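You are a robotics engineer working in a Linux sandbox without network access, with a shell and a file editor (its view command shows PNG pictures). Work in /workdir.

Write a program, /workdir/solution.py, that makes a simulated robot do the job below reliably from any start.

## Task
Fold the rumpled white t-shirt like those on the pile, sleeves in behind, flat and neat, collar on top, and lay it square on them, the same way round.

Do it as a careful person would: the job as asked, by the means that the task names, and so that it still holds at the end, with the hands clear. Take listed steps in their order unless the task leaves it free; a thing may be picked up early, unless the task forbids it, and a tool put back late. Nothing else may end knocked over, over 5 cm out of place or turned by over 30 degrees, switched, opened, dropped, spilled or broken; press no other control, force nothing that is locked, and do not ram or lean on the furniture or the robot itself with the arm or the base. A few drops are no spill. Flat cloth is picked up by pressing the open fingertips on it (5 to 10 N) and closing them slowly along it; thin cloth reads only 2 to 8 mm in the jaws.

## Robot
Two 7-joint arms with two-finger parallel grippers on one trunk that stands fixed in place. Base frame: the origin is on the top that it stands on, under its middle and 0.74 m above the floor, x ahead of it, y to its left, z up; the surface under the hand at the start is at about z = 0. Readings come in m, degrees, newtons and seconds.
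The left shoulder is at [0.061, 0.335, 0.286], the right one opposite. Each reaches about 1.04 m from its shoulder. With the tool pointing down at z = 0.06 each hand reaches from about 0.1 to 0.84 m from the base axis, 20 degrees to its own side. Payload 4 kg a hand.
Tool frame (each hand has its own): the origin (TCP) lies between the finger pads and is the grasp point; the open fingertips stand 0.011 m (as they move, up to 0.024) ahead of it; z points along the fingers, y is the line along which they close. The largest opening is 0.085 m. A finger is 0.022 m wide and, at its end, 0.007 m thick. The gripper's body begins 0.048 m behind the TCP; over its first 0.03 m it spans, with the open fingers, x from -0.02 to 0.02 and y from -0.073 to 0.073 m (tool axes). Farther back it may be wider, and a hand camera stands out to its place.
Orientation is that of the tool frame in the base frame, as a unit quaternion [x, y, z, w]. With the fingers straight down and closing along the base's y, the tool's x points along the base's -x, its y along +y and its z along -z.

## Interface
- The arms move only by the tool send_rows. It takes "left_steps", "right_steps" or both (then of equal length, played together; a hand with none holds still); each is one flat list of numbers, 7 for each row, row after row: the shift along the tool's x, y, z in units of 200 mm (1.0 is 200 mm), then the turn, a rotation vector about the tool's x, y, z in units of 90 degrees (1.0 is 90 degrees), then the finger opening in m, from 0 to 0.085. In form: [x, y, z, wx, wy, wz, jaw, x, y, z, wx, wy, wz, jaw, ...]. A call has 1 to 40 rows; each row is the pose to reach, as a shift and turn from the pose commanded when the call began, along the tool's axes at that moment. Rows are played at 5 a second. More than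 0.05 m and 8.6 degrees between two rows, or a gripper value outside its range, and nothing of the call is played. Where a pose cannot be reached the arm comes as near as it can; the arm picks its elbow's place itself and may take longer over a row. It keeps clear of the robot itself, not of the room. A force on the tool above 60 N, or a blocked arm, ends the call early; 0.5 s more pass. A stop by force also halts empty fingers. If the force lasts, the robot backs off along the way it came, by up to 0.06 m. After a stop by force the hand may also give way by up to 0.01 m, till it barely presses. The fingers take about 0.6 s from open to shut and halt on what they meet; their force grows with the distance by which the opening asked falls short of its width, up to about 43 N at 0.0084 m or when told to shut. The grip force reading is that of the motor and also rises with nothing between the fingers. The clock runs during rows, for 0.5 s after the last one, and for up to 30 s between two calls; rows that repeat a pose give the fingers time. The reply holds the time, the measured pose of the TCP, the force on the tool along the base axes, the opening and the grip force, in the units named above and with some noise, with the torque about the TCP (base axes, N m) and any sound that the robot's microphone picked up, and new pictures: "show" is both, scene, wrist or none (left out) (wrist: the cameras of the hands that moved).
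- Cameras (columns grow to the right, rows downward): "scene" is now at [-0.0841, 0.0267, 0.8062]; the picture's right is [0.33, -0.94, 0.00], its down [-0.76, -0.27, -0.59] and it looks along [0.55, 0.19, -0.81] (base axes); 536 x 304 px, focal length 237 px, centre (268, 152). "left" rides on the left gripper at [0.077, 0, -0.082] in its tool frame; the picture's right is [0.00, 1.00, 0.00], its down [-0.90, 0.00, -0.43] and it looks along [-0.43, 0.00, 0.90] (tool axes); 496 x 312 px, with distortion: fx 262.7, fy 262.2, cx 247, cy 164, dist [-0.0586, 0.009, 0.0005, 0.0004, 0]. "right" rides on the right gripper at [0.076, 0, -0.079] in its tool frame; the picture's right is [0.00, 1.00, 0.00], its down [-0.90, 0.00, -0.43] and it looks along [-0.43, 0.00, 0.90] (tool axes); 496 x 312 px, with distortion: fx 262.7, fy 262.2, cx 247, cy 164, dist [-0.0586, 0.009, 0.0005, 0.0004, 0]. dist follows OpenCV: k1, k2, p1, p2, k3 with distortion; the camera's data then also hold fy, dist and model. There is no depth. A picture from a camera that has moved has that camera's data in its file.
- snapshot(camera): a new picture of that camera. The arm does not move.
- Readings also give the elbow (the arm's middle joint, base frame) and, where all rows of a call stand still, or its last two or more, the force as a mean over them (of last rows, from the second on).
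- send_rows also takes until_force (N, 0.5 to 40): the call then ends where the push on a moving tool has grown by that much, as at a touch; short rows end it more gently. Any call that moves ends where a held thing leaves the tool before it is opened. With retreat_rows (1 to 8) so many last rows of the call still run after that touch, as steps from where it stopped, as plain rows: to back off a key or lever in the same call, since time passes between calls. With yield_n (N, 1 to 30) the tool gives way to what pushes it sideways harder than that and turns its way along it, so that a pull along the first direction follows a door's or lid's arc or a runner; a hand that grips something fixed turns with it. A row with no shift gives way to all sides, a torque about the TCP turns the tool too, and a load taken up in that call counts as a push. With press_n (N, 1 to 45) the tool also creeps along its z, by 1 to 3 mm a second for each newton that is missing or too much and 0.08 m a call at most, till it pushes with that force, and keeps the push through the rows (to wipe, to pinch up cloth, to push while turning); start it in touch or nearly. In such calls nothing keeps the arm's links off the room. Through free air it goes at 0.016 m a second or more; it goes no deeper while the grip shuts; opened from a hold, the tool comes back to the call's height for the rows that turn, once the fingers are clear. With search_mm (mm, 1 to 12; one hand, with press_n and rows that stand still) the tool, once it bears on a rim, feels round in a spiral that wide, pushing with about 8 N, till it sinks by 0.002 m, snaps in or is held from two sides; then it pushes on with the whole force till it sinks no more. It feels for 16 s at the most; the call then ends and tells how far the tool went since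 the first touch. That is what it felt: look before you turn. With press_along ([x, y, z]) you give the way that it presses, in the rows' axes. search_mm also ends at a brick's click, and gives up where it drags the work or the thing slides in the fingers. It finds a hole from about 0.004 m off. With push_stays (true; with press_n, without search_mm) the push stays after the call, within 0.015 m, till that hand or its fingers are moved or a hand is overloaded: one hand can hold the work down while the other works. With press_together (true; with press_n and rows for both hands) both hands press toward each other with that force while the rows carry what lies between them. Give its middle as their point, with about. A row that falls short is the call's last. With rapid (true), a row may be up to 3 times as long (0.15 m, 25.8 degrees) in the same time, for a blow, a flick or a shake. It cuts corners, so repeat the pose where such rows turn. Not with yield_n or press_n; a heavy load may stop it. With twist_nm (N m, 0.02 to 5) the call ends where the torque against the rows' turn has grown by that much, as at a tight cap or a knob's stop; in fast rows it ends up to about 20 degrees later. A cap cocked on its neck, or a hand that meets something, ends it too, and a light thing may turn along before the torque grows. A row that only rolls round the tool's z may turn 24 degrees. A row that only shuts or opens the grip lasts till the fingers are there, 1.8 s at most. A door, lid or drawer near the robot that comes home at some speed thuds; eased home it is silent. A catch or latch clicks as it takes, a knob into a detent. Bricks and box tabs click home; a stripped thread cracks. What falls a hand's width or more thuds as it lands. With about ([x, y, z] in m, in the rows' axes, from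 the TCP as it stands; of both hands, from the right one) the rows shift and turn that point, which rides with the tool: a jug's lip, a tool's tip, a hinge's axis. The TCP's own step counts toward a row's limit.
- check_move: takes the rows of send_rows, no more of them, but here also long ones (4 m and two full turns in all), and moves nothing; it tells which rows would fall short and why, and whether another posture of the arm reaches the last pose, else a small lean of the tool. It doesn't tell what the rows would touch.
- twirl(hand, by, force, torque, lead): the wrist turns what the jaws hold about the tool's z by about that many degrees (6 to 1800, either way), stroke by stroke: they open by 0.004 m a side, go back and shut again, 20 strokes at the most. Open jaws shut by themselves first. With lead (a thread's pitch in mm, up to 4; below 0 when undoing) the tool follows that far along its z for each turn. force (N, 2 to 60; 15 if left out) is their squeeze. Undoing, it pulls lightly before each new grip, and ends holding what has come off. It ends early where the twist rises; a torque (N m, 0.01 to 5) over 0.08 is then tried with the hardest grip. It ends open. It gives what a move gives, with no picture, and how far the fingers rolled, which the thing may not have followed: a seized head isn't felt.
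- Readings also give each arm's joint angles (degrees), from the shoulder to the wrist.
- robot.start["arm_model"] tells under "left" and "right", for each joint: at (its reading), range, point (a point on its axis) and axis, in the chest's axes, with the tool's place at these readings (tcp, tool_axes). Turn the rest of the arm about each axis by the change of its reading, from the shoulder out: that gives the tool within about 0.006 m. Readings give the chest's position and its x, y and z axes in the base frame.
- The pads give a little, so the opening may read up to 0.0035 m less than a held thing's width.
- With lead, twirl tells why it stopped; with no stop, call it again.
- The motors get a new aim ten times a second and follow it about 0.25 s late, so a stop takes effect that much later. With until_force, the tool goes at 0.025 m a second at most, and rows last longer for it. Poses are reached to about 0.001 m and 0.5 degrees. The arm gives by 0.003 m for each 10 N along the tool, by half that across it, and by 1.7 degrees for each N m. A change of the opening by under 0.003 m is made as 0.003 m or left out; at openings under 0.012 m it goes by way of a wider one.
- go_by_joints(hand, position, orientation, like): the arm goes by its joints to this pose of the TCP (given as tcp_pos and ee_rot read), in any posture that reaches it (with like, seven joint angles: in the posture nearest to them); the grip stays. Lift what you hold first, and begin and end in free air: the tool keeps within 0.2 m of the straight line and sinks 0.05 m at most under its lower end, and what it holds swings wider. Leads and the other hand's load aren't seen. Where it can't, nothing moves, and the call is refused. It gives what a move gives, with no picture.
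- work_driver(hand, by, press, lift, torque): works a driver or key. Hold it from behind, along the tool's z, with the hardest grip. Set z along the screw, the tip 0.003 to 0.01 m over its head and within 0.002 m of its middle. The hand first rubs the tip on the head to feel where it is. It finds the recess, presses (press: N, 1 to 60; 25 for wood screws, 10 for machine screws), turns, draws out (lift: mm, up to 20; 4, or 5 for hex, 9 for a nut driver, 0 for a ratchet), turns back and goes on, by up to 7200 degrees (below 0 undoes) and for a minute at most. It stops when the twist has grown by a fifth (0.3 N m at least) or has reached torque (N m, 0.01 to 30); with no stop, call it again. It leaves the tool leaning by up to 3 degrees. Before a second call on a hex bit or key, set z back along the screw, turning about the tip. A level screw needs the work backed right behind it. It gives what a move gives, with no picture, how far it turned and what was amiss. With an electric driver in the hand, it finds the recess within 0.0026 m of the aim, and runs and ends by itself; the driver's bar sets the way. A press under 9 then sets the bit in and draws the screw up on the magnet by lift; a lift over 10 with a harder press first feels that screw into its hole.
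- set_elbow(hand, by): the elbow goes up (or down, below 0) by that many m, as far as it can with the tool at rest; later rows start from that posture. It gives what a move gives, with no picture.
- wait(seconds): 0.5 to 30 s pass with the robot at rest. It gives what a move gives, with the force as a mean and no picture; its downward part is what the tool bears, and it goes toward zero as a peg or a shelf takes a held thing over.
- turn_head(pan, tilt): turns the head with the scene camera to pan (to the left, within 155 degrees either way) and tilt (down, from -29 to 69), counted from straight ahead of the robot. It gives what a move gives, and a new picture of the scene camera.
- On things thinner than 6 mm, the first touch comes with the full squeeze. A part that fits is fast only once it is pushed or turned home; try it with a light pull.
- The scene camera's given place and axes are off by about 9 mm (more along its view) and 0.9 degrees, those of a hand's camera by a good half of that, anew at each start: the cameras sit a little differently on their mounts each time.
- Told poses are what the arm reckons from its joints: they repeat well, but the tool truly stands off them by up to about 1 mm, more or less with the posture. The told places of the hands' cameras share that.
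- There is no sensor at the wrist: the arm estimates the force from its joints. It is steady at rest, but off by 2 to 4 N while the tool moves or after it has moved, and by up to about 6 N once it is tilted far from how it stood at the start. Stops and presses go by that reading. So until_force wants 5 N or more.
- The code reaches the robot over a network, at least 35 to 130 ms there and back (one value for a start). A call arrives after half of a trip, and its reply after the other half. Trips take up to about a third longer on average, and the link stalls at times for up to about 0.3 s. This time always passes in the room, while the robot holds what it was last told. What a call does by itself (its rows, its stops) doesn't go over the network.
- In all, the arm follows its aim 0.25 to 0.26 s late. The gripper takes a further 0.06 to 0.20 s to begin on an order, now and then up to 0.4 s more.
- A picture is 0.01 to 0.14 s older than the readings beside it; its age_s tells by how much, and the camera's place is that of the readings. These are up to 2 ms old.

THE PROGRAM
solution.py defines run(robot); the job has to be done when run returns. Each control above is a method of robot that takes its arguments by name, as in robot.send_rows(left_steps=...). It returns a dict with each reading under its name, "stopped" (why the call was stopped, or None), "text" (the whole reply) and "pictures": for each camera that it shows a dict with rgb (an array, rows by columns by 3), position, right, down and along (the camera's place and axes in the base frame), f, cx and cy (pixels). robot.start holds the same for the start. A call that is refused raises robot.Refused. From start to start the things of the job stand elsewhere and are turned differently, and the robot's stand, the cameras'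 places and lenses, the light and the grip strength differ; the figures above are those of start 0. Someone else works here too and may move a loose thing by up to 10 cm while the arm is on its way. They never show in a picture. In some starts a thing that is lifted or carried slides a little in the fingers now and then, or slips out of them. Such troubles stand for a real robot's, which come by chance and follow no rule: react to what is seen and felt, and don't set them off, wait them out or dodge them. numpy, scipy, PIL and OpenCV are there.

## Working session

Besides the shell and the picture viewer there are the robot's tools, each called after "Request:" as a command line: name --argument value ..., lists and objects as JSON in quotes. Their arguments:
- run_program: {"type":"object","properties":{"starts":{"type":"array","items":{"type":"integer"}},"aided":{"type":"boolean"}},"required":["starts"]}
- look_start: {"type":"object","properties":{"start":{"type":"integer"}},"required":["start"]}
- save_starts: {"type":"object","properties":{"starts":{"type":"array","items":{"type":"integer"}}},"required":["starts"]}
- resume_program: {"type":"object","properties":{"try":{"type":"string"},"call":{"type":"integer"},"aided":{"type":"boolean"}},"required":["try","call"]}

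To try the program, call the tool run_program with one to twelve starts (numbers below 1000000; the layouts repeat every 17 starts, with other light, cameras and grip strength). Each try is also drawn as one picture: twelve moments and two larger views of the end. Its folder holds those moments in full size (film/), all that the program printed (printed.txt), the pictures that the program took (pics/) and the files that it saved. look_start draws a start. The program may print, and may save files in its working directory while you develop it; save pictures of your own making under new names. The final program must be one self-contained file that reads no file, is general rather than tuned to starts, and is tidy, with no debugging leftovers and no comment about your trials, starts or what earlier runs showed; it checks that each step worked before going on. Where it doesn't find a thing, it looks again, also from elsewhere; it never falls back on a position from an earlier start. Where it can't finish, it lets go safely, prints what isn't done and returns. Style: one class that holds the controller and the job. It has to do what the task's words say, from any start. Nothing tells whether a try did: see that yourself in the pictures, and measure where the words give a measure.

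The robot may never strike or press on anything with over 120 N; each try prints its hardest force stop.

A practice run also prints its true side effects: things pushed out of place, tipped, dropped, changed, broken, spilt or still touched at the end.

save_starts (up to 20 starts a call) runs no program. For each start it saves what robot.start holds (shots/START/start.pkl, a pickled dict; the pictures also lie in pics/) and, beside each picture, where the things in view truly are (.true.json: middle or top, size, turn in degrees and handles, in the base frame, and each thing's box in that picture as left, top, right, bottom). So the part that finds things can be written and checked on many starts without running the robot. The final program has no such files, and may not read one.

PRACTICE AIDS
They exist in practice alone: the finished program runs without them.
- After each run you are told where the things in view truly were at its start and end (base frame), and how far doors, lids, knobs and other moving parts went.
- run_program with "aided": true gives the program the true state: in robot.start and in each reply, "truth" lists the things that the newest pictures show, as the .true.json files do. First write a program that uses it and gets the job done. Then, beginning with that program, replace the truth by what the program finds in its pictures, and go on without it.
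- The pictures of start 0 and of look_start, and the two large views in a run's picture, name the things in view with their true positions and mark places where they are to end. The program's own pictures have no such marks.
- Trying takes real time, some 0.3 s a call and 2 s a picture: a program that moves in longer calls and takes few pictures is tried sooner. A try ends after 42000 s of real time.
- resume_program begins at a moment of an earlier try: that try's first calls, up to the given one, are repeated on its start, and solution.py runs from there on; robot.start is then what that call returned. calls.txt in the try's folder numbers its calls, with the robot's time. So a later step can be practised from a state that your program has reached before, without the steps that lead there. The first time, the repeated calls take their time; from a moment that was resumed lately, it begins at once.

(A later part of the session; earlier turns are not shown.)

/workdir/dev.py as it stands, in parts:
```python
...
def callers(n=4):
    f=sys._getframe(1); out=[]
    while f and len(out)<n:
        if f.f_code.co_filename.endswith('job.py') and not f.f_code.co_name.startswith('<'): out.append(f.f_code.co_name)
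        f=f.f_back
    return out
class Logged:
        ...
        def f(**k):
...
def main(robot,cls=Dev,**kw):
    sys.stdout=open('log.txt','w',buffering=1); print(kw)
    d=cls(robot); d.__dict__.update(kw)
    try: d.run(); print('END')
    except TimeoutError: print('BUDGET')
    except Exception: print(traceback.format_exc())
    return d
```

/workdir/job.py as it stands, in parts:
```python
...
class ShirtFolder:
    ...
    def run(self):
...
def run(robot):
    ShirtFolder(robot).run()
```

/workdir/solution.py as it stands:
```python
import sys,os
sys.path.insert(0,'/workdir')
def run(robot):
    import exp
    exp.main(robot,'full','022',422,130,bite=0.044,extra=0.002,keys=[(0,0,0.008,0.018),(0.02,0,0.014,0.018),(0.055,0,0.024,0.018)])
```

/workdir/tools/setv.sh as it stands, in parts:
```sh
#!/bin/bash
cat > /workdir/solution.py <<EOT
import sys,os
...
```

```bash
cd /workdir; sed -n 1,66p job.py; sed -n 1572,1760p job.py
```

```text
"""Spreads out a rumpled t-shirt, folds it and lays it on the pile of folded ones.

Places on the table are complex numbers x + iy in the base frame, directions are
complex numbers of length 1. A hand's pose is [x, y, z, yaw, lean x, lean y, jaw]:
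the tool points down with its x at azimuth yaw, then its fingers tip along lean.
On the shirt, the real part runs from the hem to the collar, the imaginary part across.
"""
import re
from contextlib import contextmanager
from itertools import product
from types import SimpleNamespace

import cv2
import numpy as np
from scipy import ndimage, optimize
from scipy.sparse.csgraph import dijkstra
from scipy.spatial.transform import Rotation

HANDS = ("left", "right")
OTHER = {"left": "right", "right": "left"}
BASE = {"left": 0.06 + 0.33j, "right": 0.06 - 0.33j}
SHOULDER_Z, UPPER_ARM, FOREARM, HAND = 0.286, 0.421, 0.314, 0.31
# Balls that stand for an arm: place between shoulder (0), elbow, wrist and TCP (3), shift along the tool's x, radius.
BALLS = np.array([[0.25, 0, 0.06], [0.5, 0, 0.052], [0.75, 0, 0.05], [1, 0, 0.06], [1.25, 0, 0.055], [1.5, 0, 0.048],
                  [1.75, 0, 0.045], [2, 0, 0.055], [2.25, 0, 0.045], [2.47, 0.02, 0.052], [2.68, 0.075, 0.033],
                  [2.8, 0, 0.048], [3, 0, 0.022]], "f4")
RADII = BALLS[:, 2]
MAST = -0.15
STAND = np.array([[0.015, 0, 0.09, 0.045], [-0.05, 0, 0.14, 0.07], [-0.12, 0, 0.14, 0.06], [-0.1, 0, 0.8, 0.115]]
                 + [[MAST, 0, z, 0.05] for z in np.arange(0.24, 0.75, 0.08)]
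                 + [[b.real, b.imag, z, r] for b in BASE.values()
                    for z, r in ((0.04, 0.05), (0.12, 0.05), (0.2, 0.06), (0.286, 0.09))], "f4")
EASY_RANGE = np.radians([[-150, -15, -130, 38, -150, -103, -150], [150, 100, 130, 133, 150, 103, 150]])
RANGE_SCALE = np.radians([8, 12, 12, 4.5, 8, 4.5, 8])
LOW_LEANS = np.radians([0, 10, -10, 21, -21, 32, -32])      # about the closing line, near the table
FINE_LEANS = np.radians([0, 6, -6, 12, -12, 18, -18])       # where many layers have to be pinched evenly
HIGH_LEANS = np.radians([0, 16, 32, 46, 60, -14, -28])      # away from the arm's base, in the air
PUSH_LEANS = np.radians([[0, 6, -6, 12, -12, 20, 28], [24, 26, 28, 30, 33, 36, 40]])    # toward the pile: bare, loaded
FINGER = 0.024          # how far the shut fingertips stand ahead of the TCP
BITE = 0.032            # how far from the cloth's edge the inner finger lands
SIDE_BITE, DEEP_BITE = 0.028, 0.038
OPENING = 0.03          # of the fingers, as they come down on one or two layers of cloth
LAG = 0.015             # how far cloth that is drawn down stays behind the hands
SWEEP = 0.03            # how far the opened fingers brush on over an edge that they have laid down
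# In a fold the edge turns over only if the outer finger has landed clear of it.
SIDEWAYS, LENGTHWAYS = {"sweep": 0.02, "opening": 0.038}, {"sweep": 0.045, "opening": 0.056}
HOVER = 0.125
DRAGS = np.array([0, 0.05, 0.1, 0.15])      # how far the strip may be drawn along before it is folded in half
PUSH = 0.2              # the longest push on the pile between two looks at it
EASY_SPOT = 0.42 + 0j   # where both hands reach well
ROUNDS = 5              # how often the job is begun at the most
FEASIBLE = 12.0         # highest cost of a movement that is still tried

HALF_PATTERN = np.array([0.157j, 0.255 + 0.157j, 0.24 + 0.185j, 0.305 + 0.245j,
                         0.387 + 0.128j, 0.425 + 0.058j, 0.41 + 0.025j])
PATTERN = np.concatenate([HALF_PATTERN, HALF_PATTERN[::-1].conj()])
HALF_WIDTH, LENGTH, MIDDLE = 0.157, 0.425, 0.22
# Corners to hold the shirt by: where one lies, the way into the cloth there and how far the shirt then hangs down.
HOLDS = {"shoulders": (0.389 + 0.125j, -1, 0.389 - BITE), "hem": (0.135j, 1, LENGTH - BITE)}
ARC = np.radians([0, 45, 90, 135, 180])
NOTHING = np.zeros(0, complex)
RIM = np.array([1 + 1j, 1j, -1 + 1j, -1, -1 - 1j, -1j, 1 - 1j, 1]) / 2
CELL = 0.0025
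WHITE = -0.42 - 0.07j   # the tint of white cloth against that of the table


    def pile_astray(self):
        """How far the pile is from where it stood before it was first pushed; its turn counts too."""
        home = self.home or self.pile
        return max(abs(self.pile.centre - home.centre), 0.09 * abs(np.angle(self.pile.way / home.way)))

    def return_pile(self, cloth=NOTHING):
        if self.pile_astray() > 0.025:
            self.slide_pile(self.home.centre, self.home.way, cloth)

    def packet(self, way):
        """Looks at the folded shirt; its way points to its open end, where the collar is."""
        view = self.look(0.42, 0.018)
        box = self.box_round(view, view.mask, way)
        self.insist_on(self.faults(box), 0.3)
        return box

    def faults(self, box):
        """How far the folded shirt in the newest view is from being neat: 1 is just good, infinite will not do."""
        view, pile = self.view, self.pile
        local, ink = (view.cells - box.centre) / box.way, view.ink & grown(view.mask, -2)
        if ink.sum() * CELL ** 2 < 0.002:
            return {"front": np.inf}
        plain, shade = grown(view.mask, -3) & ~grown(ink, 2), np.log(view.rgb.max(-1) + 4)
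        fine, coarse = (cv2.GaussianBlur(shade * plain, (0, 0), blur) / (cv2.GaussianBlur(plain.astype("f4"), (0, 0), blur) + 1e-4)
                        for blur in (1.3, 4))
        grooves = (groove_depth(np.where(plain, fine, coarse)) > 0.1) & plain & grown(view.mask, -5)
        off_collar = np.hypot((local.real - box.length / 2) / 0.085, local.imag / 0.08 * self.loaded) > 1
        length = box.length if self.loaded else box.length + 0.8 * self.shortfall(box)
        ring, bulges = (view.ring - box.centre) / box.way, []
        for outward, half in ((1j, box.length / 2), (-1j, box.length / 2), (-1, box.width / 2)):
            side = ring / outward
            side = side.real[(side.real > 0) & (np.abs(side.imag) < half - 0.035)]
            bulges.append(np.ptp(np.percentile(side, [40, 98])) if len(side) else 1)
        return {"pleats": (grooves & off_collar).sum() * CELL ** 2 / 0.0002, "bulges": max(bulges) / 0.014,
                "middle": abs(np.percentile(local.imag[ink], [1, 99]).mean()) / 0.02, "corners": (1 - box.fill) / 0.14,
                "size": max(abs(length - pile.length - 0.002), abs(box.width - pile.width - 0.002)) / 0.022}

    def shortfall(self, packet):
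        """By how much the folded shirt seems too short for a curled collar, which unrolls as it is carried."""
        return np.clip(self.pile.length - 0.008 - packet.length, 0, 0.015)

    def insist_on(self, faults, leniency):
        """Rejects the folded shirt for its worst fault, less readily with each round."""
        worst = max(faults, key=faults.get)
        if faults[worst] > 1 + leniency * self.round / (ROUNDS - self.round):
            raise Misshapen(f"the folded shirt is not neat ({worst})")

    def packet_grips(self, packet):
        """Where to pinch the open end of the folded shirt: deeper if its lower half is short, or has been missed."""
        bite = np.clip(2 * packet.length - 0.376, 0.052, 0.064) + 0.007 * self.misses
        return packet.length / 2 - bite + np.array([0.068j, -0.068j]), bite

    def plan_carrying(self, packet, centre, way, level):
        """Plans to lift the folded shirt by its open end and draw it down on a level at each place."""
        middle, lying, centre, way = np.broadcast_arrays(packet.centre, packet.way, centre, way)
        grips = self.packet_grips(packet)[0]
        held, drop = middle[:, None] + lying[:, None] * grips, packet.length / 2 + grips[0].real
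        end = centre + way * (grips[0].real + 0.01 - 0.7 * self.shortfall(packet))
        at, z, across = self.laying(held, -lying[:, None], held.mean(1) - 0.7 * drop * lying, end, way, way / lying,
                                    drop, 0.035, 0.004)
        z = z + [0, self.pile.top - 0.015, self.pile.top - 0.015, level + 0.005, level + 0.015, level + 0.012]
        first = FINE_LEANS - 0.19j if self.doubt < 0.5 else LOW_LEANS - 1j * min(0.26 - 0.09 * self.doubt, 0.19)
        return self.plan(at, z, across, 0.018, np.array([first] * 2 + [LOW_LEANS] * 7)[:, None], 0.18, opening=0.054)

    def stacking_cost(self, centre, way):
        """How hard it is to get folded shirts at these places onto the pile."""
        goals, costs = (part[:60] for part in self.places_for_pile())
        costs = costs + self.blocking(centre[:, None] + way[:, None] * rim_of(self.pile), goals)
        best = np.c_[costs.argmin(1), (costs + 12 * np.abs(goals - centre[:, None])).argmin(1)]
        packets = SimpleNamespace(centre=centre.repeat(2), way=way.repeat(2), length=self.pile.length)
        carrying = self.plan_carrying(packets, goals[best.ravel()], self.pile.way, self.pile.top).cost
        return (np.take_along_axis(costs, best, 1) + carrying.reshape(-1, 2)).min(1)

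    def carry(self, packet, choice):
        bite = self.packet_grips(packet)[1]
        self.handle(choice, 0.0003, bite, bite, 0.0052 * (self.misses < 2))

    def put_aside(self, packet):
        """Lays the folded shirt where it is easier to take to the pile from; returns the way to its open end."""
        centre, way, cost = self.placements(rim_of(packet), np.array([0.13, -0.1]), 12, 0.03)
        cost += np.minimum(self.stacking_cost(centre, way), 3 * FEASIBLE) + 2 * np.abs(np.angle(way / self.pile.way))
        choice = self.choose(self.plan_carrying(packet, centre, way, 0.0), cost + 2 * np.abs(centre - packet.centre))
        self.carry(packet, choice)
        self.last_seen = centre[choice.index]
        return way[choice.index]

    def stack(self, way):
        """Takes the folded shirt to the pile, which is first slid within reach of both hands if need be."""
        self.pile_has_moved()
        slides = asides = 0
        for _ in range(9):
            with self.recovering():
                packet = self.packet(way)
                cloth = self.view.cells[self.view.mask][::20]
                centres, costs = self.places_for_pile(cloth)
                stays = np.abs(centres - self.pile.centre) == np.abs(centres - self.pile.centre).min()
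                best = np.argsort(costs - 1e3 * stays)[:40]
                centres, costs = np.where(stays, self.pile.centre, centres)[best], (costs + 3 * slides * ~stays)[best]
                choice = self.choose(self.plan_carrying(packet, centres, self.pile.way, self.pile.top), 0.7 * costs)
                if choice.total > (1.5 + asides) * FEASIBLE or choice.cost > FEASIBLE:
                    if asides == 3:
                        break
                    way, asides = self.put_aside(packet), asides + 1
                elif choice.index:
                    self.slide_pile(centres[choice.index], self.pile.way, cloth)
                    slides += 1
                else:
                    self.carry(packet, choice)
                    self.loaded = True
                    return
        raise Misshapen("the folded shirt could not be taken to the pile")

    def check_stack(self):
        """Makes sure that the shirt lies neatly on the pile and sticks out nowhere."""
        pile = self.pile
        for _ in range(4):
            with self.recovering():
                box = self.box_in_view(self.watch(pile.centre, 0.42), pile.centre, pile.top + 0.012, pile.way)
                if not box:
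                    continue
                self.load_shift, self.load_turn = (box.centre - pile.centre) / pile.way, box.way / pile.way
                local = (self.view.cells[self.view.mask] - pile.centre) / pile.way
                ends = np.array([np.percentile(part, [0.3, 99.7]) for part in (local.real, local.imag)])
                beyond = ends * [-1, 1] + CELL - np.array([[pile.length], [pile.width]]) / 2
                return self.insist_on({**self.faults(box), "overhang": beyond.max() / 0.014}, 0.2)
        raise Misshapen("the shirt is not seen on the pile")

    def take_off(self):
        """Draws the shirt off the pile and onto the table."""
        for tries in range(6):
            with self.recovering():
                if tries == 3:
                    self.return_pile()
                self.pile_has_moved()
                beside = self.view.mask & (box_distance(self.view.cells, self.pile) > 0.04)
                if beside.sum() * CELL ** 2 < 0.015:
                    inward = self.pile.way * np.array([1, 1j, -1, -1j])
                    self.draw_out(self.view, (self.pile.centre - 0.08 * inward, inward, np.zeros(4)),
                                  self.pile.top + 0.014 - 0.002 * tries)
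                self.loaded, self.load_shift, self.load_turn = False, 0, 1
                return
        raise Stuck("the shirt lies on the pile, but not neatly")

    def survey(self):
        """Finds the table, the pile and the shirt, and makes sure of the cameras."""
        self.find_table()
        with self.recovering():
            self.check_walls()
        self.find_pile()
        for _ in range(3):
            with self.recovering():
                self.look()
                self.calibrate_cameras()
                self.pile_has_moved()
                self.feel_pile()
                self.pile = self.pile_in_view(self.watch(self.pile.centre, 0.42), self.pile.centre, self.pile.top) or self.pile
                return

    def fold_and_stack(self):
        """Does the job, and does it anew from the spreading on whenever the shirt turns out untidy."""
        for self.round in range(ROUNDS):
            self.misses, self.barred = 0, {hand: np.zeros((0, 3)) for hand in HANDS}
            try:
                if self.loaded:
                    self.take_off()
                self.stack(self.fold_in_half(self.fold_sides(self.spread_out())))
                self.check_stack()
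                if self.pile_astray() > 0.025:
                    self.return_pile()
                    self.check_stack()
                return
            except Misshapen as fault:
                print("not good enough:", fault)
        self.return_pile(NOTHING if self.loaded else self.look().outline)
        raise Stuck("the shirt could not be folded neatly")

    def run(self):
        try:
            self.survey()
            self.fold_and_stack()
            if self.pile_astray() > 0.045:
                raise Stuck("the pile could not be put back in its place")
        except (Stuck, Mishap) as problem:
            self.let_go()
            print("not done:", problem)


def run(robot):
    ShirtFolder(robot).run()
```

```bash
cd /workdir; cat dev.py
```

```text
import sys,os,time,pickle,inspect,traceback
from job import *
import job
def draw(j,view,fit=None,dist=None,pts=(),half=0.33,txt='',centre=None):
    im=(view.rgb*(0.35+0.65*view.seen[...,None])).astype('u1')
    if fit is not None:
        loc=(view.cells-fit.origin)/fit.way
        d=dist(loc,*fit.rest); im[np.abs(d)<0.0013]=(255,0,0)
    for h in pts: im[np.abs(view.cells-h)<0.005]=(0,0,255)
    c=((view.centre if centre is None else centre)-view.cells[0,0])/CELL; n=int(half/CELL)
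    im=cv2.getRectSubPix(im,(2*n,2*n),(float(round(c.imag)),float(round(c.real))))[::-1,::-1].copy()
    cv2.putText(im,txt,(2,12),0,0.4,(255,255,0),1); return im
def c2(z): return f'({z.real:.3f},{z.imag:.3f})'
def deg(w): return int(round(np.degrees(np.angle(w))))
def callers(n=4):
    f=sys._getframe(1); out=[]
    while f and len(out)<n:
        if f.f_code.co_filename.endswith('job.py') and not f.f_code.co_name.startswith('<'): out.append(f.f_code.co_name)
        f=f.f_back
    return out
class Logged:
    def __init__(s,r,dev): s.r,s.dev,s.start,s.Refused,s.n=r,dev,r.start,r.Refused,0
    def __getattr__(s,name):
        def f(**k):
            t=time.time(); s.n+=1
            try: n=getattr(s.r,name)(**k)
            except s.Refused as e: print('  REFUSED',name,e,np.round(k.get('position',[]),2),np.round(k.get('like',[]))); raise
            if name=='check_move':
                if 'every row' not in n['text']: print('  CHECK',n['text'][:300])
                return n
            rows=max([len(v)//7 for a,v in k.items() if a.endswith('_steps')]+[0])
            l=f"[{s.n}] t={n['time_s']:.1f} real={time.time()-t:.0f} {name if name!='send_rows' else rows} {'<'.join(callers())}"+(f" STOP={n['stopped']}" if n['stopped'] else '')
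            for h in HANDS:
                if h+'_steps' in k or k.get('hand')==h:
                    l+=f"\n     {h[0]} {np.round(n[h+'_tcp_pos'],3).tolist()} F{n[h+'_contact_force']} w{n[h+'_grip_width']} g{n[h+'_grip_force']} q{np.round(n[h+'_joint angles']).astype(int).tolist()}"
                    if 'like' in k and np.abs(np.array(k['like'])-n[h+'_joint angles']).max()>5: l+=f" UNLIKE {np.round(k['like']).astype(int).tolist()}"
            for x in n['text'].split('\n'):
                if 'reach' in x or 'sound' in x.lower() or 'left the' in x: l+='\n   !! '+x
            print(l); s.last=n
            if s.dev.budget and n['time_s']>s.dev.budget or time.time()-s.dev.t0>s.dev.real_budget: raise TimeoutError
            return n
        return f
class Dev(ShirtFolder):
    fault=0; patting=offing=False; dry=False; strict=False; mock=False; fake=None; budget=None; real_budget=1e9; shape='D'; face=1; pic=0; save=True
    def __init__(s,robot):
        s.t0=time.time(); super().__init__(Logged(robot,s)); s.costs=[]
    def keep(s,tag,im):
        s.pic+=1
        if s.save: cv2.imwrite(f'v{s.pic:02d}_{tag}.png',im[...,::-1])
    def truth(s):
        for t in s.now.get('truth') or []:
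            if 'white' in t['name']: print('   TRUE',{k:v for k,v in t.items() if k not in('name','box')})
    def find_table(s):
        super().find_table(); print('edges',[(deg(n),round(float(d),3),bool(w)) for n,d,w in s.edges])
    def refine_edges(s,*a):
        old=list(s.edges); super().refine_edges(*a)
        if any(abs(x[1]-y[1])>0.011 for x,y in zip(old,s.edges)): print('edges',[(deg(n),round(float(d),3),bool(w)) for n,d,w in s.edges])
    def box_in_view(s,*a):
        b=super().box_in_view(*a); who=callers(2)
        print('box' if s.loaded else 'pilebox',who,b and f'{c2(b.centre)} {deg(b.way)} {b.length:.3f}x{b.width:.3f} z {a[2]:.3f} fill {b.fill:.2f}',[(t['centre'],t['yaw']) for t in s.now.get('truth') or [] if 'yaw' in t])
        if b and s.loaded and s.save and not s.dry:
            s.truth(); s.dump(); s.shoot('on'); s.keep('load',draw(s,s.view,SimpleNamespace(origin=0,way=1,rest=[]),lambda at:box_distance(at,s.pile),half=0.2))
        return b
    def measure_pile(s,c):
        r=super().measure_pile(c); b=s.pile
        if r: print(f'pile {c2(b.centre)} {deg(b.way)} {b.length:.3f}x{b.width:.3f} top {b.top:.3f}')
        return r
    def feel_pile(s):
        t=s.pile.top; super().feel_pile(); print(f'FELT {t:.3f} -> {s.pile.top:.4f}')
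    def calibrate(s,h,t):
        super().calibrate(h,t); print('CALIB',h,np.round(s.camera_shifts.get(h,[9]),4))
    def dump(s):
        v=s.view; pickle.dump((v.cells[0,0],v.rgb.astype('u1'),np.packbits(v.mask),np.packbits(v.seen),np.packbits(v.ink),np.packbits(v.free)),open(f'look{s.robot.n:03d}.pkl','wb'))
    def slide_pile(s,goal,*a):
        print('SLIDE',c2(s.pile.centre),'->',c2(goal),'loaded',s.loaded); r=super().slide_pile(goal,*a); print('SLID',r,c2(s.pile.centre),deg(s.pile.way)); return r
    def approach(s,ch,o):
        if o>0.08: print('PUSH',ch.hands,f'cost {ch.cost:.1f}',[(c2(place(p)),int(np.degrees(dot(place(p[4:]),1j*ch.inward[0])))) for p in ch.poses[0][[1,3]]])
        super().approach(ch,o)
    def insist_on(s,f,l):
        print('FAULTS',callers(1)[0],' '.join(f'{k}{v:.2f}' for k,v in f.items()))
        if s.dry:
            if s.fault and 'overhang' in f: s.fault-=1; raise Misshapen('mock')
            return
        if 'overhang' in f and s.save:
            pile=s.pile; local=(s.view.cells[s.view.mask]-pile.centre)/pile.way
            print('OVERHANG',np.round(np.array([np.percentile(p,[0.3,99.7]) for p in (local.real,local.imag)])*[-1,1]+CELL-np.array([[pile.length],[pile.width]])/2,3).tolist())
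            with s.recovering():
                h=list(s.now['pictures'])[0]; keep=s.view; out=unit(pile.centre-BASE[h])
                off=min((0.17j*out,-0.17j*out),key=lambda o:abs(pile.centre+o-0.35))
                s.watch(pile.centre+off,0.33,[h]); s.shoot('obl'); s.view=keep
        super().insist_on(f,l)
    def packet(s,*a):
        b=super().packet(*a); s.last_packet=b; return b
    def plan_carrying(s,p,centre,way,level):
        s.carry_args=(centre,np.broadcast_to(way,len(centre)),level); return super().plan_carrying(p,centre,way,level)
    def carry(s,p,ch):
        print('CARRY',f'bite {s.packet_grips(p)[1]:.3f}'); super().carry(p,ch)
    def run(s):
        super().run(); print('FINISHED'); s.truth()
        while s.loaded and not s.dry:
            s.inspect()
            if not s.offing or time.time()-s.t0>s.real_budget-3000: break
            print('not good enough: again'); s.fold_and_stack(); print('FINISHED'); s.truth()
    def look(s,*a):
        v=super().look(*a); print('LOOK',c2(v.centre),f'area {v.mask.sum()*CELL**2:.3f} cut {len(v.cut)}'); s.truth(); s.view=v
        if s.save and not s.dry: s.dump()
        return v
    def flaws(s,v,sh):
        r=super().flaws(v,sh); t=f'flat m{sh.match:.2f} e{sh.miss*1e3:.1f} '+' '.join(f'{k[:3]}{x:.1f}' for k,x in r.items()); print(t,c2(sh.origin),deg(sh.way))
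        if 'shape' not in r: s.keep('flat',draw(s,v,sh,s.pattern_distance,txt=t))
        return r
    def recognise(s,v):
        s.fit=f=super().recognise(v); print(f'crease m{f.match:.2f} e{f.miss*1e3:.1f}',np.round(f.rest,2)); return f
    def plan_laying(s,v,pairs,wanted):
        f=s.fit; t=' '.join(p.name+('-up' if dot(p.front,p.inward)>0 else '-down') for p in pairs); print('pairs',t)
        if pairs: s.keep('pair',draw(s,v,f,lambda at,a,d:s.creased_distance(at,np.exp(1j*a),d),[h for p in pairs for h in p.held],txt=f'm{f.match:.2f} '+t))
        s.pairs=pairs; r=super().plan_laying(v,pairs,wanted)
        if r: print('laid by',r.name,'drag',r.drag,'cost',r.cost.round(1),'best folding place cost',s.folding_places[2].min().round(2))
        return r
    def refit(s,v,sh,side):
        f=super().refit(v,sh,side); t=f'sides {f.reach[1]:.3f} {f.reach[-1]:.3f} m{f.match:.2f} {deg(f.way/sh.way)} {c2((f.origin-sh.origin)/sh.way)}'; print(t,c2(f.origin))
        s.keep('side',draw(s,v,f,lambda at,a:np.max([s.pattern_distance(at),at.imag-f.reach[1],-at.imag-f.reach[-1]],axis=0),txt=t)); return f
    def box_round(s,v,m,*a):
        b=super().box_round(v,m,*a); who=callers(1)[0]
        if who in('packet',):
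            t=f'{b.length:.3f}x{b.width:.3f} fill {b.fill:.2f}'; print('packet',t,c2(b.centre),deg(b.way))
            s.keep(who,draw(s,v,SimpleNamespace(origin=0,way=1,rest=[]),lambda at:box_distance(at,b),txt=t,centre=b.centre))
        return b
    def inspect(s):
        s.pile_has_moved(); c=s.pile.centre; h=min(HANDS,key=lambda h:abs(place(s.pose_of(h))-c)); out=unit(c-BASE[h])
        for i,(off,z) in enumerate(((0,0.3),(0.2j,0.3),(-0.2j,0.3))):
            with s.recovering():
                if s.room(c+off*out,False)>-0.15: s.watch(c+off*out,z,[h]); s.shoot(f'side{i}')
        with s.recovering():
            e=pose(c-out*0.3,0.17,np.angle(out),out*np.radians(72),0.085); q=s.follow(h,s.posture(h,e),np.array([e,e]))[-1]
            if s.strain(h,q,e)[0]<6: s.travel({h:q,OTHER[h]:s.parking(OTHER[h],q[None],c)[0]}); s.move({h:[s.pose_of(h)]},'wrist'); s.shoot('low')
            s.watch(c,0.42,[h])
    def shoot(s,tag):
        for h in s.now['pictures']: p=s.picture(h); s.keep('end_'+tag,np.asarray(p['rgb'])); pickle.dump((p,vars(s.pile)),open(f'v{s.pic:02d}_end_{tag}.pkl','wb'))
    def top_view(s,cam,cells,*a,**k):
        v=super().top_view(cam,cells,*a,**k)
        if s.dry and s.fake and cam!='scene' and not {'find_pile','measure_pile','box_in_view','check_walls','calibrate'}&set(callers()):
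            v.cloth,v.ink=s.fake(cells); v.rgb[v.cloth]=220
        return v
    def holds(s,h):
        return (s.jaw[h]==0) if s.dry else super().holds(h)
    def still_there(s,*a):
        r=super().still_there(*a)
        if not r: print('   not there!')
        return r or s.dry
    def audit(s,Q):
        n=max(len(q) for q in Q.values()); Q={h:Q[h] if h in Q else np.tile(s.joints(h),(n,1)) for h in HANDS}
        (a,A),(b,B)=(s.strain(h,Q[h]) for h in HANDS); c=s.clash(A[:,None],B[:,None])[:,0,0]
        if max(a.max(),b.max(),c.max())>1.5:
            print(f'   audit {callers(3)}: left {a.max():.1f}@{a.argmax()} right {b.max():.1f}@{b.argmax()} clash {c.max():.1f}@{c.argmax()} of {len(a)}')
        s.costs.append(max(a.max(),b.max(),c.max()))
    def route(s,goals):
        moves=super().route(goals); keep=s.now; s.now=dict(keep)
        for h,q in moves:
            s.audit({h:np.linspace(s.joints(h),q,25)}); s.now[h+'_joint angles']=np.degrees(q)
        s.now=keep; return moves
    def move(s,ways,show=None,step=0.044):
        rows=s.rows_through(ways,0.044); s.audit({h:s.follow(h,s.joints(h),r) for h,r in rows.items()})
        if s.dry and not s.mock and 'push_pile' not in callers():
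            ways={h:[changed(p,z=max(p[2],0.1)) for p in w] for h,w in ways.items()}
        super().move(ways,show,step)
    def handle(s,ch,*a,**k):
        who=callers(1)[0].replace('spread_out','lay_face_down'); s.chosen=ch
        print('HANDLE',who,f'cost {ch.cost:.1f} total {ch.total:.1f}',{str(h):[c2(place(w[1])),int(np.degrees(abs(place(w[1][4:])))),c2(place(w[-3])),int(np.degrees(w[-1][3]-w[0][3])),int(np.degrees(abs(place(w[-3][4:]))))] for h,w in zip(ch.hands,ch.poses)})
        if who=='fold_in_half': print('DRAG',ch.drag)
        if who in('draw_out','open_up'): s.keep(who,draw(s,s.view,pts=place(ch.poses[:,1]),txt=f'{who} c{ch.cost:.1f}'))
        super().handle(ch,*a,**k); s.faked=(who,ch)
        if not s.dry: return
        ends=place(ch.poses[:,-3]); go=unit(np.mean(ends-place(ch.poses[:,-4])))
        ink=lambda l:(np.abs(l-0.27)<0.05)
        if who=='draw_out':
            g=ends[0]+0.03*go; s.fake=lambda at:((lambda l:(l.real>0)&(l.real<0.48)&(np.abs(l.imag)<np.minimum(np.minimum(l.real,0.48-l.real)*0.9+0.015,0.07)))((at-(g-0.48*go))/go),at.real>9)
        elif who=='open_up':
            A,B=(0.29+0.22j,0.02-0.135j) if s.shape=='D' else (0.30+0.21j,0.30-0.21j)
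            s.flips=getattr(s,'flips',-1)+1
            if s.flips%2: A,B=np.conj(A),np.conj(B)
            n=1j*unit(A-B); n=n if (n.real<0)==(s.shape=='D') else -n; off=dot(A-MIDDLE,n)+0.01
            w=go/n; o=ends.mean()-w*(A+B)/2
            s.fake=lambda at:(s.creased_distance((at-o)/w,n,off)<0,ink((at-o)/w-(0.03 if s.shape=='D' else -0.04))&(s.face>0))
        elif who=='lay_face_down':
            sh=any(p.name=='shoulders' and abs(p.held.mean()-place(ch.poses[:,1]).mean())<0.02 for p in s.pairs)
            w=go if sh else -go; o=ends.mean()-w*(0.389-BITE+LAG if sh else BITE-LAG); s.lim={1:1,-1:1}; s.span=[-1,1]; s.o,s.w=o,w
            s.fake=lambda at:((lambda l:(s.pattern_distance(l)<0)&(l.imag<s.lim[1])&(-l.imag<s.lim[-1])&(l.real>s.span[0])&(l.real<s.span[1]))((at-o)/w),at.real>9)
        elif who in('fold_sides','fold_in_half'):
            d=go/s.w
            if abs(d.imag)>0.7: s.lim[-int(np.sign(d.imag))]=0.093
            else: s.span=[-1,0.215]; s.o=s.o+(ch.drag-LAG)*s.w; o=s.o; s.fake=lambda at:((lambda l:(l.real>0)&(l.real<0.215)&(np.abs(l.imag)<0.092))((at-o)/s.w),at.real>9)
        elif who=='carry':
            c,w,level=s.carry_args; b=SimpleNamespace(centre=c[ch.index],way=w[ch.index],length=0.22,width=0.185)
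            s.fake=lambda at:(box_distance(at,b)<0,at.real>9)
def main(robot,cls=Dev,**kw):
    sys.stdout=open('log.txt','w',buffering=1); print(kw)
    d=cls(robot); d.__dict__.update(kw)
    try: d.run(); print('END')
    except TimeoutError: print('BUDGET')
    except Exception: print(traceback.format_exc())
    return d
```

```bash
cd /workdir; cat > tools/build.py <<'EOF'
"""Writes a one-file solution.py: job.py plus the logging subclass of dev.py."""
import sys
job=open('/workdir/job.py').read(); job=job[:job.rindex('def run(robot):')]
n=job.count('\n')
dev=open('/workdir/dev.py').read().replace('from job import *\n','').replace('import job\n','')
dev=dev.replace("f.f_code.co_filename.endswith('job.py')",f"f.f_code.co_filename==callers.__code__.co_filename and f.f_code.co_firstlineno<={n}")
open('/workdir/solution.py','w').write(job+dev+f"\ndef run(robot):\n    main(robot,{sys.argv[1]})\n")
EOF
python3 tools/build.py "real_budget=15000"; python3 -c "
import solution; print('ok')"; tail -4 solution.py; grep -n "co_firstlineno" solution.py
python3 -c "
for s in range(510,527): print(s,s%17,end='; ')"
```

```text
ok
    return d

def run(robot):
    main(robot,real_budget=15000)
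1774:        if f.f_code.co_filename==callers.__code__.co_filename and f.f_code.co_firstlineno<=1758 and not f.f_code.co_name.startswith('<'): out.append(f.f_code.co_name)
510 0; 511 1; 512 2; 513 3; 514 4; 515 5; 516 6; 517 7; 518 8; 519 9; 520 10; 521 11; 522 12; 523 13; 524 14; 525 15; 526 16; 
```

Request:
run_program --starts '[510,511,513,514,515,516,517,518,520,522,523,526]' --aided false

```text
start 510: the program ran to its end; ended at 627 s after 209 calls; force stops 0; side effects: none; picture: runs/033_start510/film.png
truly, at the start (base frame, m): white printed t-shirt middle [0.438, 0.297, 0.024], its own corners (two of the hem, then the upper outer ends) [[0.456, 0.322, 0.001], [0.431, 0.317, 0.001], [0.415, 0.248, 0.001], [0.399, 0.37, 0.007]], the middle of its top edge [0.477, 0.251, 0.01], 23% lying open; folded t-shirt middle [0.504, 0.668, 0.031], turned -133.0 degrees; folded t-shirt middle [0.514, 0.664, 0.01], turned -136.0 degrees
truly, at the end (base frame, m): white printed t-shirt middle [0.489, 0.672, 0.055], its own corners (two of the hem, then the upper outer ends) [[0.582, 0.639, 0.053], [0.544, 0.583, 0.054], [0.46, 0.615, 0.056], [0.533, 0.728, 0.05]], the middle of its top edge [0.563, 0.615, 0.057], 25% lying open; folded t-shirt middle [0.495, 0.662, 0.031], turned -128.0 degrees; folded t-shirt middle [0.506, 0.662, 0.01], turned -129.0 degrees

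start 511: the program ran to its end; ended at 526 s after 182 calls; force stops 0; side effects: none; picture: runs/033_start511/film.png
truly, at the start (base frame, m): white printed t-shirt middle [0.186, 0.13, 0.024], its own corners (two of the hem, then the upper outer ends) [[0.21, 0.149, 0.001], [0.185, 0.151, 0.001], [0.151, 0.089, 0.001], [0.167, 0.21, 0.007]], the middle of its top edge [0.211, 0.075, 0.01], 23% lying open; folded t-shirt middle [0.323, 0.424, 0.031], turned -129.0 degrees; folded t-shirt middle [0.337, 0.421, 0.01], turned -132.0 degrees
truly, at the end (base frame, m): white printed t-shirt middle [0.302, 0.437, 0.057], its own corners (two of the hem, then the upper outer ends) [[0.406, 0.389, 0.053], [0.37, 0.337, 0.057], [0.322, 0.37, 0.058], [0.27, 0.504, 0.065]], the middle of its top edge [0.389, 0.405, 0.075], 25% lying open; folded t-shirt middle [0.317, 0.426, 0.031], turned -129.0 degrees; folded t-shirt middle [0.323, 0.423, 0.01], turned -130.0 degrees

start 513: the program ran to its end; ended at 655 s after 216 calls; force stops 0; side effects: none; picture: runs/033_start513/film.png
truly, at the start (base frame, m): white printed t-shirt middle [0.239, -0.055, 0.024], its own corners (two of the hem, then the upper outer ends) [[0.227, -0.027, 0.001], [0.218, -0.051, 0.001], [0.269, -0.101, 0.001], [0.156, -0.052, 0.007]], the middle of its top edge [0.299, -0.046, 0.01], 23% lying open; folded t-shirt middle [0.247, 0.23, 0.031], turned -89.0 degrees; folded t-shirt middle [0.257, 0.233, 0.01], turned -92.0 degrees
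truly, at the end (base frame, m): white printed t-shirt middle [0.237, 0.225, 0.056], its own corners (two of the hem, then the upper outer ends) [[0.325, 0.282, 0.062], [0.332, 0.213, 0.058], [0.254, 0.167, 0.051], [0.221, 0.275, 0.053]], the middle of its top edge [0.338, 0.235, 0.052], 25% lying open; folded t-shirt middle [0.241, 0.225, 0.031], turned -87.0 degrees; folded t-shirt middle [0.248, 0.227, 0.01], turned -89.0 degrees

start 514: the program ran to its end; ended at 1223 s after 404 calls; force stops 0; side effects: none; picture: runs/033_start514/film.png
truly, at the start (base frame, m): white printed t-shirt middle [0.169, -0.139, 0.024], its own corners (two of the hem, then the upper outer ends) [[0.191, -0.161, 0.001], [0.19, -0.136, 0.001], [0.123, -0.11, 0.001], [0.246, -0.11, 0.007]], the middle of its top edge [0.118, -0.171, 0.01], 23% lying open; folded t-shirt middle [0.466, -0.284, 0.031], turned 139.0 degrees; folded t-shirt middle [0.462, -0.297, 0.01], turned 137.0 degrees
truly, at the end (base frame, m): white printed t-shirt middle [0.473, -0.281, 0.056], its own corners (two of the hem, then the upper outer ends) [[0.426, -0.374, 0.052], [0.374, -0.328, 0.059], [0.447, -0.22, 0.057], [0.456, -0.27, 0.046]], the middle of its top edge [0.393, -0.344, 0.052], 26% lying open; folded t-shirt middle [0.466, -0.284, 0.031], turned 139.0 degrees; folded t-shirt middle [0.462, -0.297, 0.01], turned 137.0 degrees

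start 515: the program ran to its end; ended at 792 s after 248 calls; force stops 0; side effects: none; picture: runs/033_start515/film.png
truly, at the start (base frame, m): white printed t-shirt middle [0.338, -0.287, 0.024], its own corners (two of the hem, then the upper outer ends) [[0.366, -0.3, 0.001], [0.356, -0.277, 0.001], [0.285, -0.274, 0.001], [0.402, -0.235, 0.007]], the middle of its top edge [0.3, -0.334, 0.01], 23% lying open; folded t-shirt middle [0.649, -0.372, 0.031], turned 128.0 degrees; folded t-shirt middle [0.64, -0.377, 0.01], turned 126.0 degrees
truly, at the end (base frame, m): white printed t-shirt middle [0.659, -0.361, 0.056], its own corners (two of the hem, then the upper outer ends) [[0.596, -0.435, 0.054], [0.575, -0.409, 0.063], [0.632, -0.313, 0.052], [0.669, -0.366, 0.055]], the middle of its top edge [0.58, -0.406, 0.07], 23% lying open; folded t-shirt middle [0.649, -0.372, 0.031], turned 128.0 degrees; folded t-shirt middle [0.64, -0.377, 0.01], turned 126.0 degrees

start 516: the program ran to its end; ended at 795 s after 278 calls; force stops 0; side effects: none; picture: runs/033_start516/film.png
truly, at the start (base frame, m): white printed t-shirt middle [0.28, 0.376, 0.024], its own corners (two of the hem, then the upper outer ends) [[0.299, 0.4, 0.001], [0.274, 0.396, 0.001], [0.255, 0.328, 0.001], [0.244, 0.45, 0.007]], the middle of its top edge [0.317, 0.328, 0.01], 23% lying open; folded t-shirt middle [0.456, 0.645, 0.031], turned -135.0 degrees; folded t-shirt middle [0.465, 0.64, 0.01], turned -138.0 degrees
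truly, at the end (base frame, m): white printed t-shirt middle [0.444, 0.651, 0.056], its own corners (two of the hem, then the upper outer ends) [[0.533, 0.608, 0.061], [0.493, 0.567, 0.056], [0.422, 0.589, 0.051], [0.477, 0.725, 0.051]], the middle of its top edge [0.517, 0.581, 0.054], 25% lying open; folded t-shirt middle [0.444, 0.641, 0.031], turned -130.0 degrees; folded t-shirt middle [0.454, 0.642, 0.01], turned -132.0 degrees

start 517: the program ran to its end; ended at 1949 s after 610 calls; force stops 0; side effects: kid tee is still touched; picture: runs/033_start517/film.png
truly, at the start (base frame, m): white printed t-shirt middle [0.337, 0.493, 0.024], its own corners (two of the hem, then the upper outer ends) [[0.355, 0.517, 0.001], [0.33, 0.513, 0.001], [0.313, 0.444, 0.001], [0.299, 0.566, 0.007]], the middle of its top edge [0.375, 0.446, 0.01], 23% lying open; folded t-shirt middle [0.466, 0.739, 0.031], turned -134.0 degrees; folded t-shirt middle [0.476, 0.734, 0.01], turned -137.0 degrees
truly, at the end (base frame, m): white printed t-shirt middle [0.371, 0.121, 0.04], its own corners (two of the hem, then the upper outer ends) [[0.27, 0.038, 0.002], [0.277, -0.006, 0.191], [0.457, 0.081, 0.001], [0.504, 0.194, 0.003]], the middle of its top edge [0.458, 0.202, 0.002], 26% lying open

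start 518: the program ran to its end; ended at 822 s after 260 calls; force stops 0; side effects: none; picture: runs/033_start518/film.png
truly, at the start (base frame, m): white printed t-shirt middle [0.269, -0.186, 0.024], its own corners (two of the hem, then the upper outer ends) [[0.297, -0.199, 0.001], [0.287, -0.176, 0.001], [0.216, -0.174, 0.001], [0.332, -0.133, 0.007]], the middle of its top edge [0.232, -0.234, 0.01], 23% lying open; folded t-shirt middle [0.58, -0.279, 0.031], turned 131.0 degrees; folded t-shirt middle [0.572, -0.285, 0.01], turned 128.0 degrees
truly, at the end (base frame, m): white printed t-shirt middle [0.59, -0.272, 0.054], its own corners (two of the hem, then the upper outer ends) [[0.546, -0.358, 0.051], [0.506, -0.321, 0.052], [0.575, -0.322, 0.049], [0.535, -0.244, 0.061]], the middle of its top edge [0.518, -0.339, 0.048], 26% lying open; folded t-shirt middle [0.582, -0.279, 0.031], turned 135.0 degrees; folded t-shirt middle [0.572, -0.285, 0.01], turned 128.0 degrees

start 520: the program ran to its end; ended at 618 s after 189 calls; force stops 0; side effects: none; picture: runs/033_start520/film.png
truly, at the start (base frame, m): white printed t-shirt middle [0.176, -0.136, 0.024], its own corners (two of the hem, then the upper outer ends) [[0.203, -0.151, 0.001], [0.195, -0.127, 0.001], [0.125, -0.118, 0.001], [0.244, -0.089, 0.007]], the middle of its top edge [0.134, -0.179, 0.01], 23% lying open; folded t-shirt middle [0.482, -0.257, 0.031], turned 132.0 degrees; folded t-shirt middle [0.475, -0.264, 0.01], turned 129.0 degrees
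truly, at the end (base frame, m): white printed t-shirt middle [0.494, -0.257, 0.056], its own corners (two of the hem, then the upper outer ends) [[0.431, -0.326, 0.053], [0.394, -0.296, 0.049], [0.507, -0.261, 0.046], [0.516, -0.276, 0.062]], the middle of its top edge [0.406, -0.294, 0.064], 24% lying open; folded t-shirt middle [0.486, -0.255, 0.031], turned 131.0 degrees; folded t-shirt middle [0.478, -0.261, 0.01], turned 128.0 degrees

start 522: the program ran to its end; ended at 621 s after 210 calls; force stops 0; side effects: none; picture: runs/033_start522/film.png
truly, at the start (base frame, m): white printed t-shirt middle [0.334, -0.287, 0.024], its own corners (two of the hem, then the upper outer ends) [[0.357, -0.306, 0.001], [0.354, -0.281, 0.001], [0.286, -0.26, 0.001], [0.409, -0.252, 0.007]], the middle of its top edge [0.284, -0.322, 0.01], 23% lying open; folded t-shirt middle [0.647, -0.345, 0.031], turned 144.0 degrees; folded t-shirt middle [0.647, -0.361, 0.01], turned 141.0 degrees
truly, at the end (base frame, m): white printed t-shirt middle [0.657, -0.328, 0.055], its own corners (two of the hem, then the upper outer ends) [[0.62, -0.417, 0.049], [0.586, -0.382, 0.054], [0.588, -0.308, 0.054], [0.68, -0.351, 0.051]], the middle of its top edge [0.605, -0.408, 0.048], 25% lying open; folded t-shirt middle [0.647, -0.341, 0.031], turned 146.0 degrees; folded t-shirt middle [0.646, -0.356, 0.01], turned 144.0 degrees

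start 523: the program ran to its end; ended at 1677 s after 564 calls; force stops 0; side effects: kid pile is still touched; picture: runs/033_start523/film.png
truly, at the start (base frame, m): white printed t-shirt middle [0.378, 0.344, 0.024], its own corners (two of the hem, then the upper outer ends) [[0.395, 0.37, 0.001], [0.371, 0.364, 0.001], [0.358, 0.294, 0.001], [0.335, 0.415, 0.007]], the middle of its top edge [0.42, 0.3, 0.01], 23% lying open; folded t-shirt middle [0.493, 0.684, 0.031], turned -134.0 degrees; folded t-shirt middle [0.502, 0.679, 0.01], turned -137.0 degrees
truly, at the end (base frame, m): white printed t-shirt middle [0.481, 0.684, 0.056], its own corners (two of the hem, then the upper outer ends) [[0.563, 0.633, 0.062], [0.524, 0.584, 0.046], [0.411, 0.652, 0.055], [0.545, 0.685, 0.05]], the middle of its top edge [0.535, 0.594, 0.057], 24% lying open; folded t-shirt middle [0.486, 0.677, 0.031], turned -131.0 degrees; folded t-shirt middle [0.493, 0.674, 0.01], turned -131.0 degrees

start 526: the program ran to its end; ended at 1255 s after 382 calls; force stops 0; side effects: none; picture: runs/033_start526/film.png
truly, at the start (base frame, m): white printed t-shirt middle [0.207, -0.087, 0.024], its own corners (two of the hem, then the upper outer ends) [[0.23, -0.108, 0.001], [0.228, -0.083, 0.001], [0.161, -0.059, 0.001], [0.284, -0.056, 0.007]], the middle of its top edge [0.157, -0.121, 0.01], 23% lying open; folded t-shirt middle [0.523, -0.25, 0.031], turned 144.0 degrees; folded t-shirt middle [0.523, -0.266, 0.01], turned 141.0 degrees
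truly, at the end (base frame, m): white printed t-shirt middle [0.541, -0.253, 0.056], its own corners (two of the hem, then the upper outer ends) [[0.516, -0.329, 0.056], [0.475, -0.312, 0.053], [0.467, -0.237, 0.056], [0.552, -0.231, 0.067]], the middle of its top edge [0.456, -0.31, 0.055], 24% lying open; folded t-shirt middle [0.527, -0.257, 0.031], turned 139.0 degrees; folded t-shirt middle [0.524, -0.267, 0.01], turned 140.0 degrees
```

```bash
cd /workdir; cp solution.py sol033.py; cp job.py old_job9.py; for s in 510 511 513 514 515 516 517 518 520 522 523 526; do echo "== $s"; grep -E "FAULTS|not good|not done|OVERHANG|BUDGET|END|Traceback|FINISHED" runs/033_start$s/log.txt | cut -c1-150; done
```

```text
== 510
FAULTS packet pleats0.00 bulges0.25 middle0.38 corners0.35 size0.45
FAULTS packet pleats0.00 bulges0.18 middle0.40 corners0.34 size0.49
FAULTS check_stack pleats0.09 bulges0.64 middle0.31 corners0.69 size0.23 overhang0.48
OVERHANG [[0.002, -0.004], [0.007, 0.003]]
FAULTS check_stack pleats0.00 bulges0.63 middle0.36 corners0.73 size0.22 overhang0.41
OVERHANG [[0.002, -0.003], [0.006, 0.004]]
FINISHED
END
== 511
FAULTS packet pleats0.00 bulges0.36 middle0.63 corners0.51 size0.25
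FAULTS packet pleats0.00 bulges0.42 middle0.67 corners0.47 size0.29
FAULTS check_stack pleats0.12 bulges0.39 middle0.38 corners0.71 size0.16 overhang0.57
OVERHANG [[0.008, -0.004], [0.001, -0.001]]
FAULTS check_stack pleats0.16 bulges0.73 middle0.25 corners0.79 size0.13 overhang0.65
OVERHANG [[0.009, -0.002], [0.001, 0.0]]
FINISHED
END
== 513
FAULTS packet pleats0.56 bulges0.27 middle0.35 corners0.48 size0.62
FAULTS packet pleats0.56 bulges0.29 middle0.35 corners0.48 size0.61
FAULTS check_stack pleats0.00 bulges0.22 middle0.39 corners0.57 size0.28 overhang0.28
OVERHANG [[-0.001, 0.004], [-0.0, -0.001]]
FAULTS check_stack pleats0.00 bulges0.27 middle0.26 corners0.50 size0.29 overhang0.76
OVERHANG [[-0.004, 0.011], [-0.0, -0.003]]
FINISHED
END
== 514
FAULTS packet pleats0.00 bulges0.34 middle0.27 corners0.51 size0.48
FAULTS check_stack pleats0.00 bulges0.22 middle0.26 corners0.40 size1.07 overhang1.09
OVERHANG [[0.002, -0.003], [0.013, 0.015]]
not good enough: the folded shirt is not neat (overhang)
FAULTS packet pleats0.00 bulges0.19 middle0.03 corners0.42 size0.50
FAULTS check_stack pleats0.00 bulges0.19 middle0.11 corners0.77 size0.37 overhang0.83
OVERHANG [[-0.002, 0.008], [0.003, 0.012]]
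FINISHED
END
== 515
FAULTS packet pleats0.34 bulges0.30 middle0.45 corners0.55 size0.46
FAULTS check_stack pleats0.22 bulges0.67 middle0.08 corners0.87 size0.73 overhang1.93
OVERHANG [[-0.003, 0.013], [0.004, 0.027]]
not good enough: the folded shirt is not neat (overhang)
FAULTS packet pleats0.03 bulges0.15 middle0.11 corners0.30 size0.44
FAULTS check_stack pleats0.44 bulges0.34 middle0.21 corners0.69 size0.16 overhang0.34
OVERHANG [[0.005, -0.003], [0.001, -0.0]]
FINISHED
END
== 516
FAULTS packet pleats0.06 bulges0.15 middle0.54 corners0.52 size0.30
FAULTS packet pleats0.00 bulges0.17 middle0.57 corners0.49 size0.29
FAULTS check_stack pleats0.00 bulges0.28 middle0.38 corners0.53 size0.15 overhang0.39
OVERHANG [[-0.003, 0.004], [0.0, 0.005]]
FAULTS check_stack pleats0.00 bulges0.22 middle0.36 corners0.59 size0.17 overhang0.46
OVERHANG [[-0.004, 0.003], [-0.001, 0.006]]
FINISHED
END
== 517
not good enough: the shirt could not be folded in half
BUDGET
== 518
FAULTS packet pleats0.50 bulges0.45 middle0.22 corners0.49 size0.47
FAULTS check_stack pleats3.44 bulges0.87 middle0.45 corners0.72 size0.54 overhang0.77
OVERHANG [[-0.001, -0.003], [0.01, 0.011]]
not good enough: the folded shirt is not neat (pleats)
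FAULTS packet pleats0.00 bulges0.22 middle0.63 corners0.54 size0.28
FAULTS check_stack pleats0.00 bulges0.57 middle0.50 corners0.74 size0.39 overhang0.74
OVERHANG [[0.006, -0.002], [0.01, 0.006]]
FINISHED
END
== 520
FAULTS packet pleats0.00 bulges0.20 middle0.29 corners0.32 size0.61
FAULTS check_stack pleats0.31 bulges0.28 middle0.14 corners0.74 size0.11 overhang0.49
OVERHANG [[-0.002, 0.003], [0.004, 0.007]]
FINISHED
END
== 522
FAULTS packet pleats0.22 bulges0.24 middle0.34 corners0.50 size0.48
FAULTS packet pleats0.25 bulges0.24 middle0.36 corners0.58 size0.47
FAULTS packet pleats0.19 bulges0.27 middle0.35 corners0.55 size0.47
FAULTS packet pleats0.00 bulges0.22 middle0.36 corners0.43 size0.54
FAULTS check_stack pleats0.00 bulges0.35 middle0.33 corners0.63 size0.19 overhang0.84
OVERHANG [[0.012, -0.003], [0.005, 0.003]]
FAULTS check_stack pleats0.00 bulges0.44 middle0.34 corners0.61 size0.16 overhang0.81
OVERHANG [[0.011, -0.003], [0.005, 0.003]]
FINISHED
END
== 523
FAULTS packet pleats0.06 bulges1.03 middle0.03 corners1.13 size0.52
not good enough: the folded shirt is not neat (corners)
FAULTS packet pleats0.00 bulges0.49 middle0.30 corners0.78 size0.53
FAULTS packet pleats0.00 bulges0.47 middle0.31 corners0.76 size0.54
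FAULTS check_stack pleats1.38 bulges0.91 middle0.11 corners0.77 size0.45 overhang0.93
OVERHANG [[-0.001, -0.003], [0.013, 0.005]]
not good enough: the folded shirt is not neat (pleats)
FAULTS packet pleats0.06 bulges0.31 middle0.04 corners0.43 size0.53
FAULTS packet pleats0.00 bulges0.26 middle0.15 corners0.42 size0.53
FAULTS check_stack pleats0.88 bulges0.21 middle0.27 corners0.59 size0.34 overhang0.36
OVERHANG [[-0.002, -0.003], [0.005, 0.005]]
BUDGET
== 526
FAULTS packet pleats0.19 bulges1.36 middle0.60 corners0.83 size1.04
not good enough: the folded shirt is not neat (bulges)
FAULTS packet pleats0.09 bulges0.50 middle0.96 corners0.80 size0.47
FAULTS check_stack pleats0.84 bulges0.56 middle0.85 corners0.83 size0.28 overhang0.93
OVERHANG [[0.002, -0.004], [0.008, 0.013]]
FINISHED
END
```

```bash
cd /workdir; ls runs/033_start510 | tr '\n' ' ' | cut -c1-900; echo; ls runs/033_start510/film; cat tools/sheet.py; python3 -c "
from PIL import Image
import glob
for f in sorted(glob.glob('runs/033_start510/film/*'))[-3:]: print(f, Image.open(f).size)
print(Image.open('runs/033_start510/film.png').size)"
```

```text
calls.txt film film.png log.txt look024.pkl look046.pkl look054.pkl look063.pkl look076.pkl look088.pkl look106.pkl look118.pkl look131.pkl look145.pkl look164.pkl look174.pkl look179.pkl look188.pkl look196.pkl look197.pkl look201.pkl pics printed.txt solution.py v01_draw_out.png v02_draw_out.png v03_open_up.png v04_pair.png v05_flat.png v06_pair.png v07_flat.png v08_side.png v09_side.png v10_packet.png v11_packet.png v12_end_on.pkl v12_end_on.png v13_load.png v14_end_obl.pkl v14_end_obl.png v15_end_on.pkl v15_end_on.png v16_load.png v17_end_on.pkl v17_end_on.png v18_load.png v19_end_on.pkl v19_end_on.png v20_load.png v21_end_on.pkl v21_end_on.png v22_load.png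 v23_end_obl.pkl v23_end_obl.png v24_end_on.pkl v24_end_on.png v25_load.png v26_end_side0.pkl v26_end_side0.png v27_end_side1.pkl v27_end_side1.png v28_end_side2.pkl v28_end_side2.png 

00_0s.png
01_10s.png
02_32s.png
03_48s.png
04_76s.png
05_110s.png
06_157s.png
07_221s.png
08_309s.png
09_383s.png
10_511s.png
11_627s.png
import sys,glob,cv2,numpy as np,os
# sheet.py out scale cols files...
out,sc,cols=sys.argv[1],float(sys.argv[2]),int(sys.argv[3]); T=[]
for f in sys.argv[4:]:
    im=cv2.imread(f)
    if im is None: continue
    im=cv2.resize(im,None,fx=sc,fy=sc,interpolation=cv2.INTER_AREA if sc<1 else cv2.INTER_CUBIC)
    cv2.putText(im,f.replace('runs/','').replace('pics/','').replace('start','').replace('.png',''),(3,12),0,0.42,(0,0,255),1); T.append(im)
H=max(t.shape[0] for t in T); W=max(t.shape[1] for t in T)
T=[cv2.copyMakeBorder(t,0,H-t.shape[0],0,W-t.shape[1],0) for t in T]
while len(T)%cols: T.append(T[0]*0)
cv2.imwrite(out,np.vstack([np.hstack(T[i:i+cols]) for i in range(0,len(T),cols)]))
runs/033_start510/film/09_383s.png (640, 400)
runs/033_start510/film/10_511s.png (640, 400)
runs/033_start510/film/11_627s.png (640, 400)
(1280, 1000)
```

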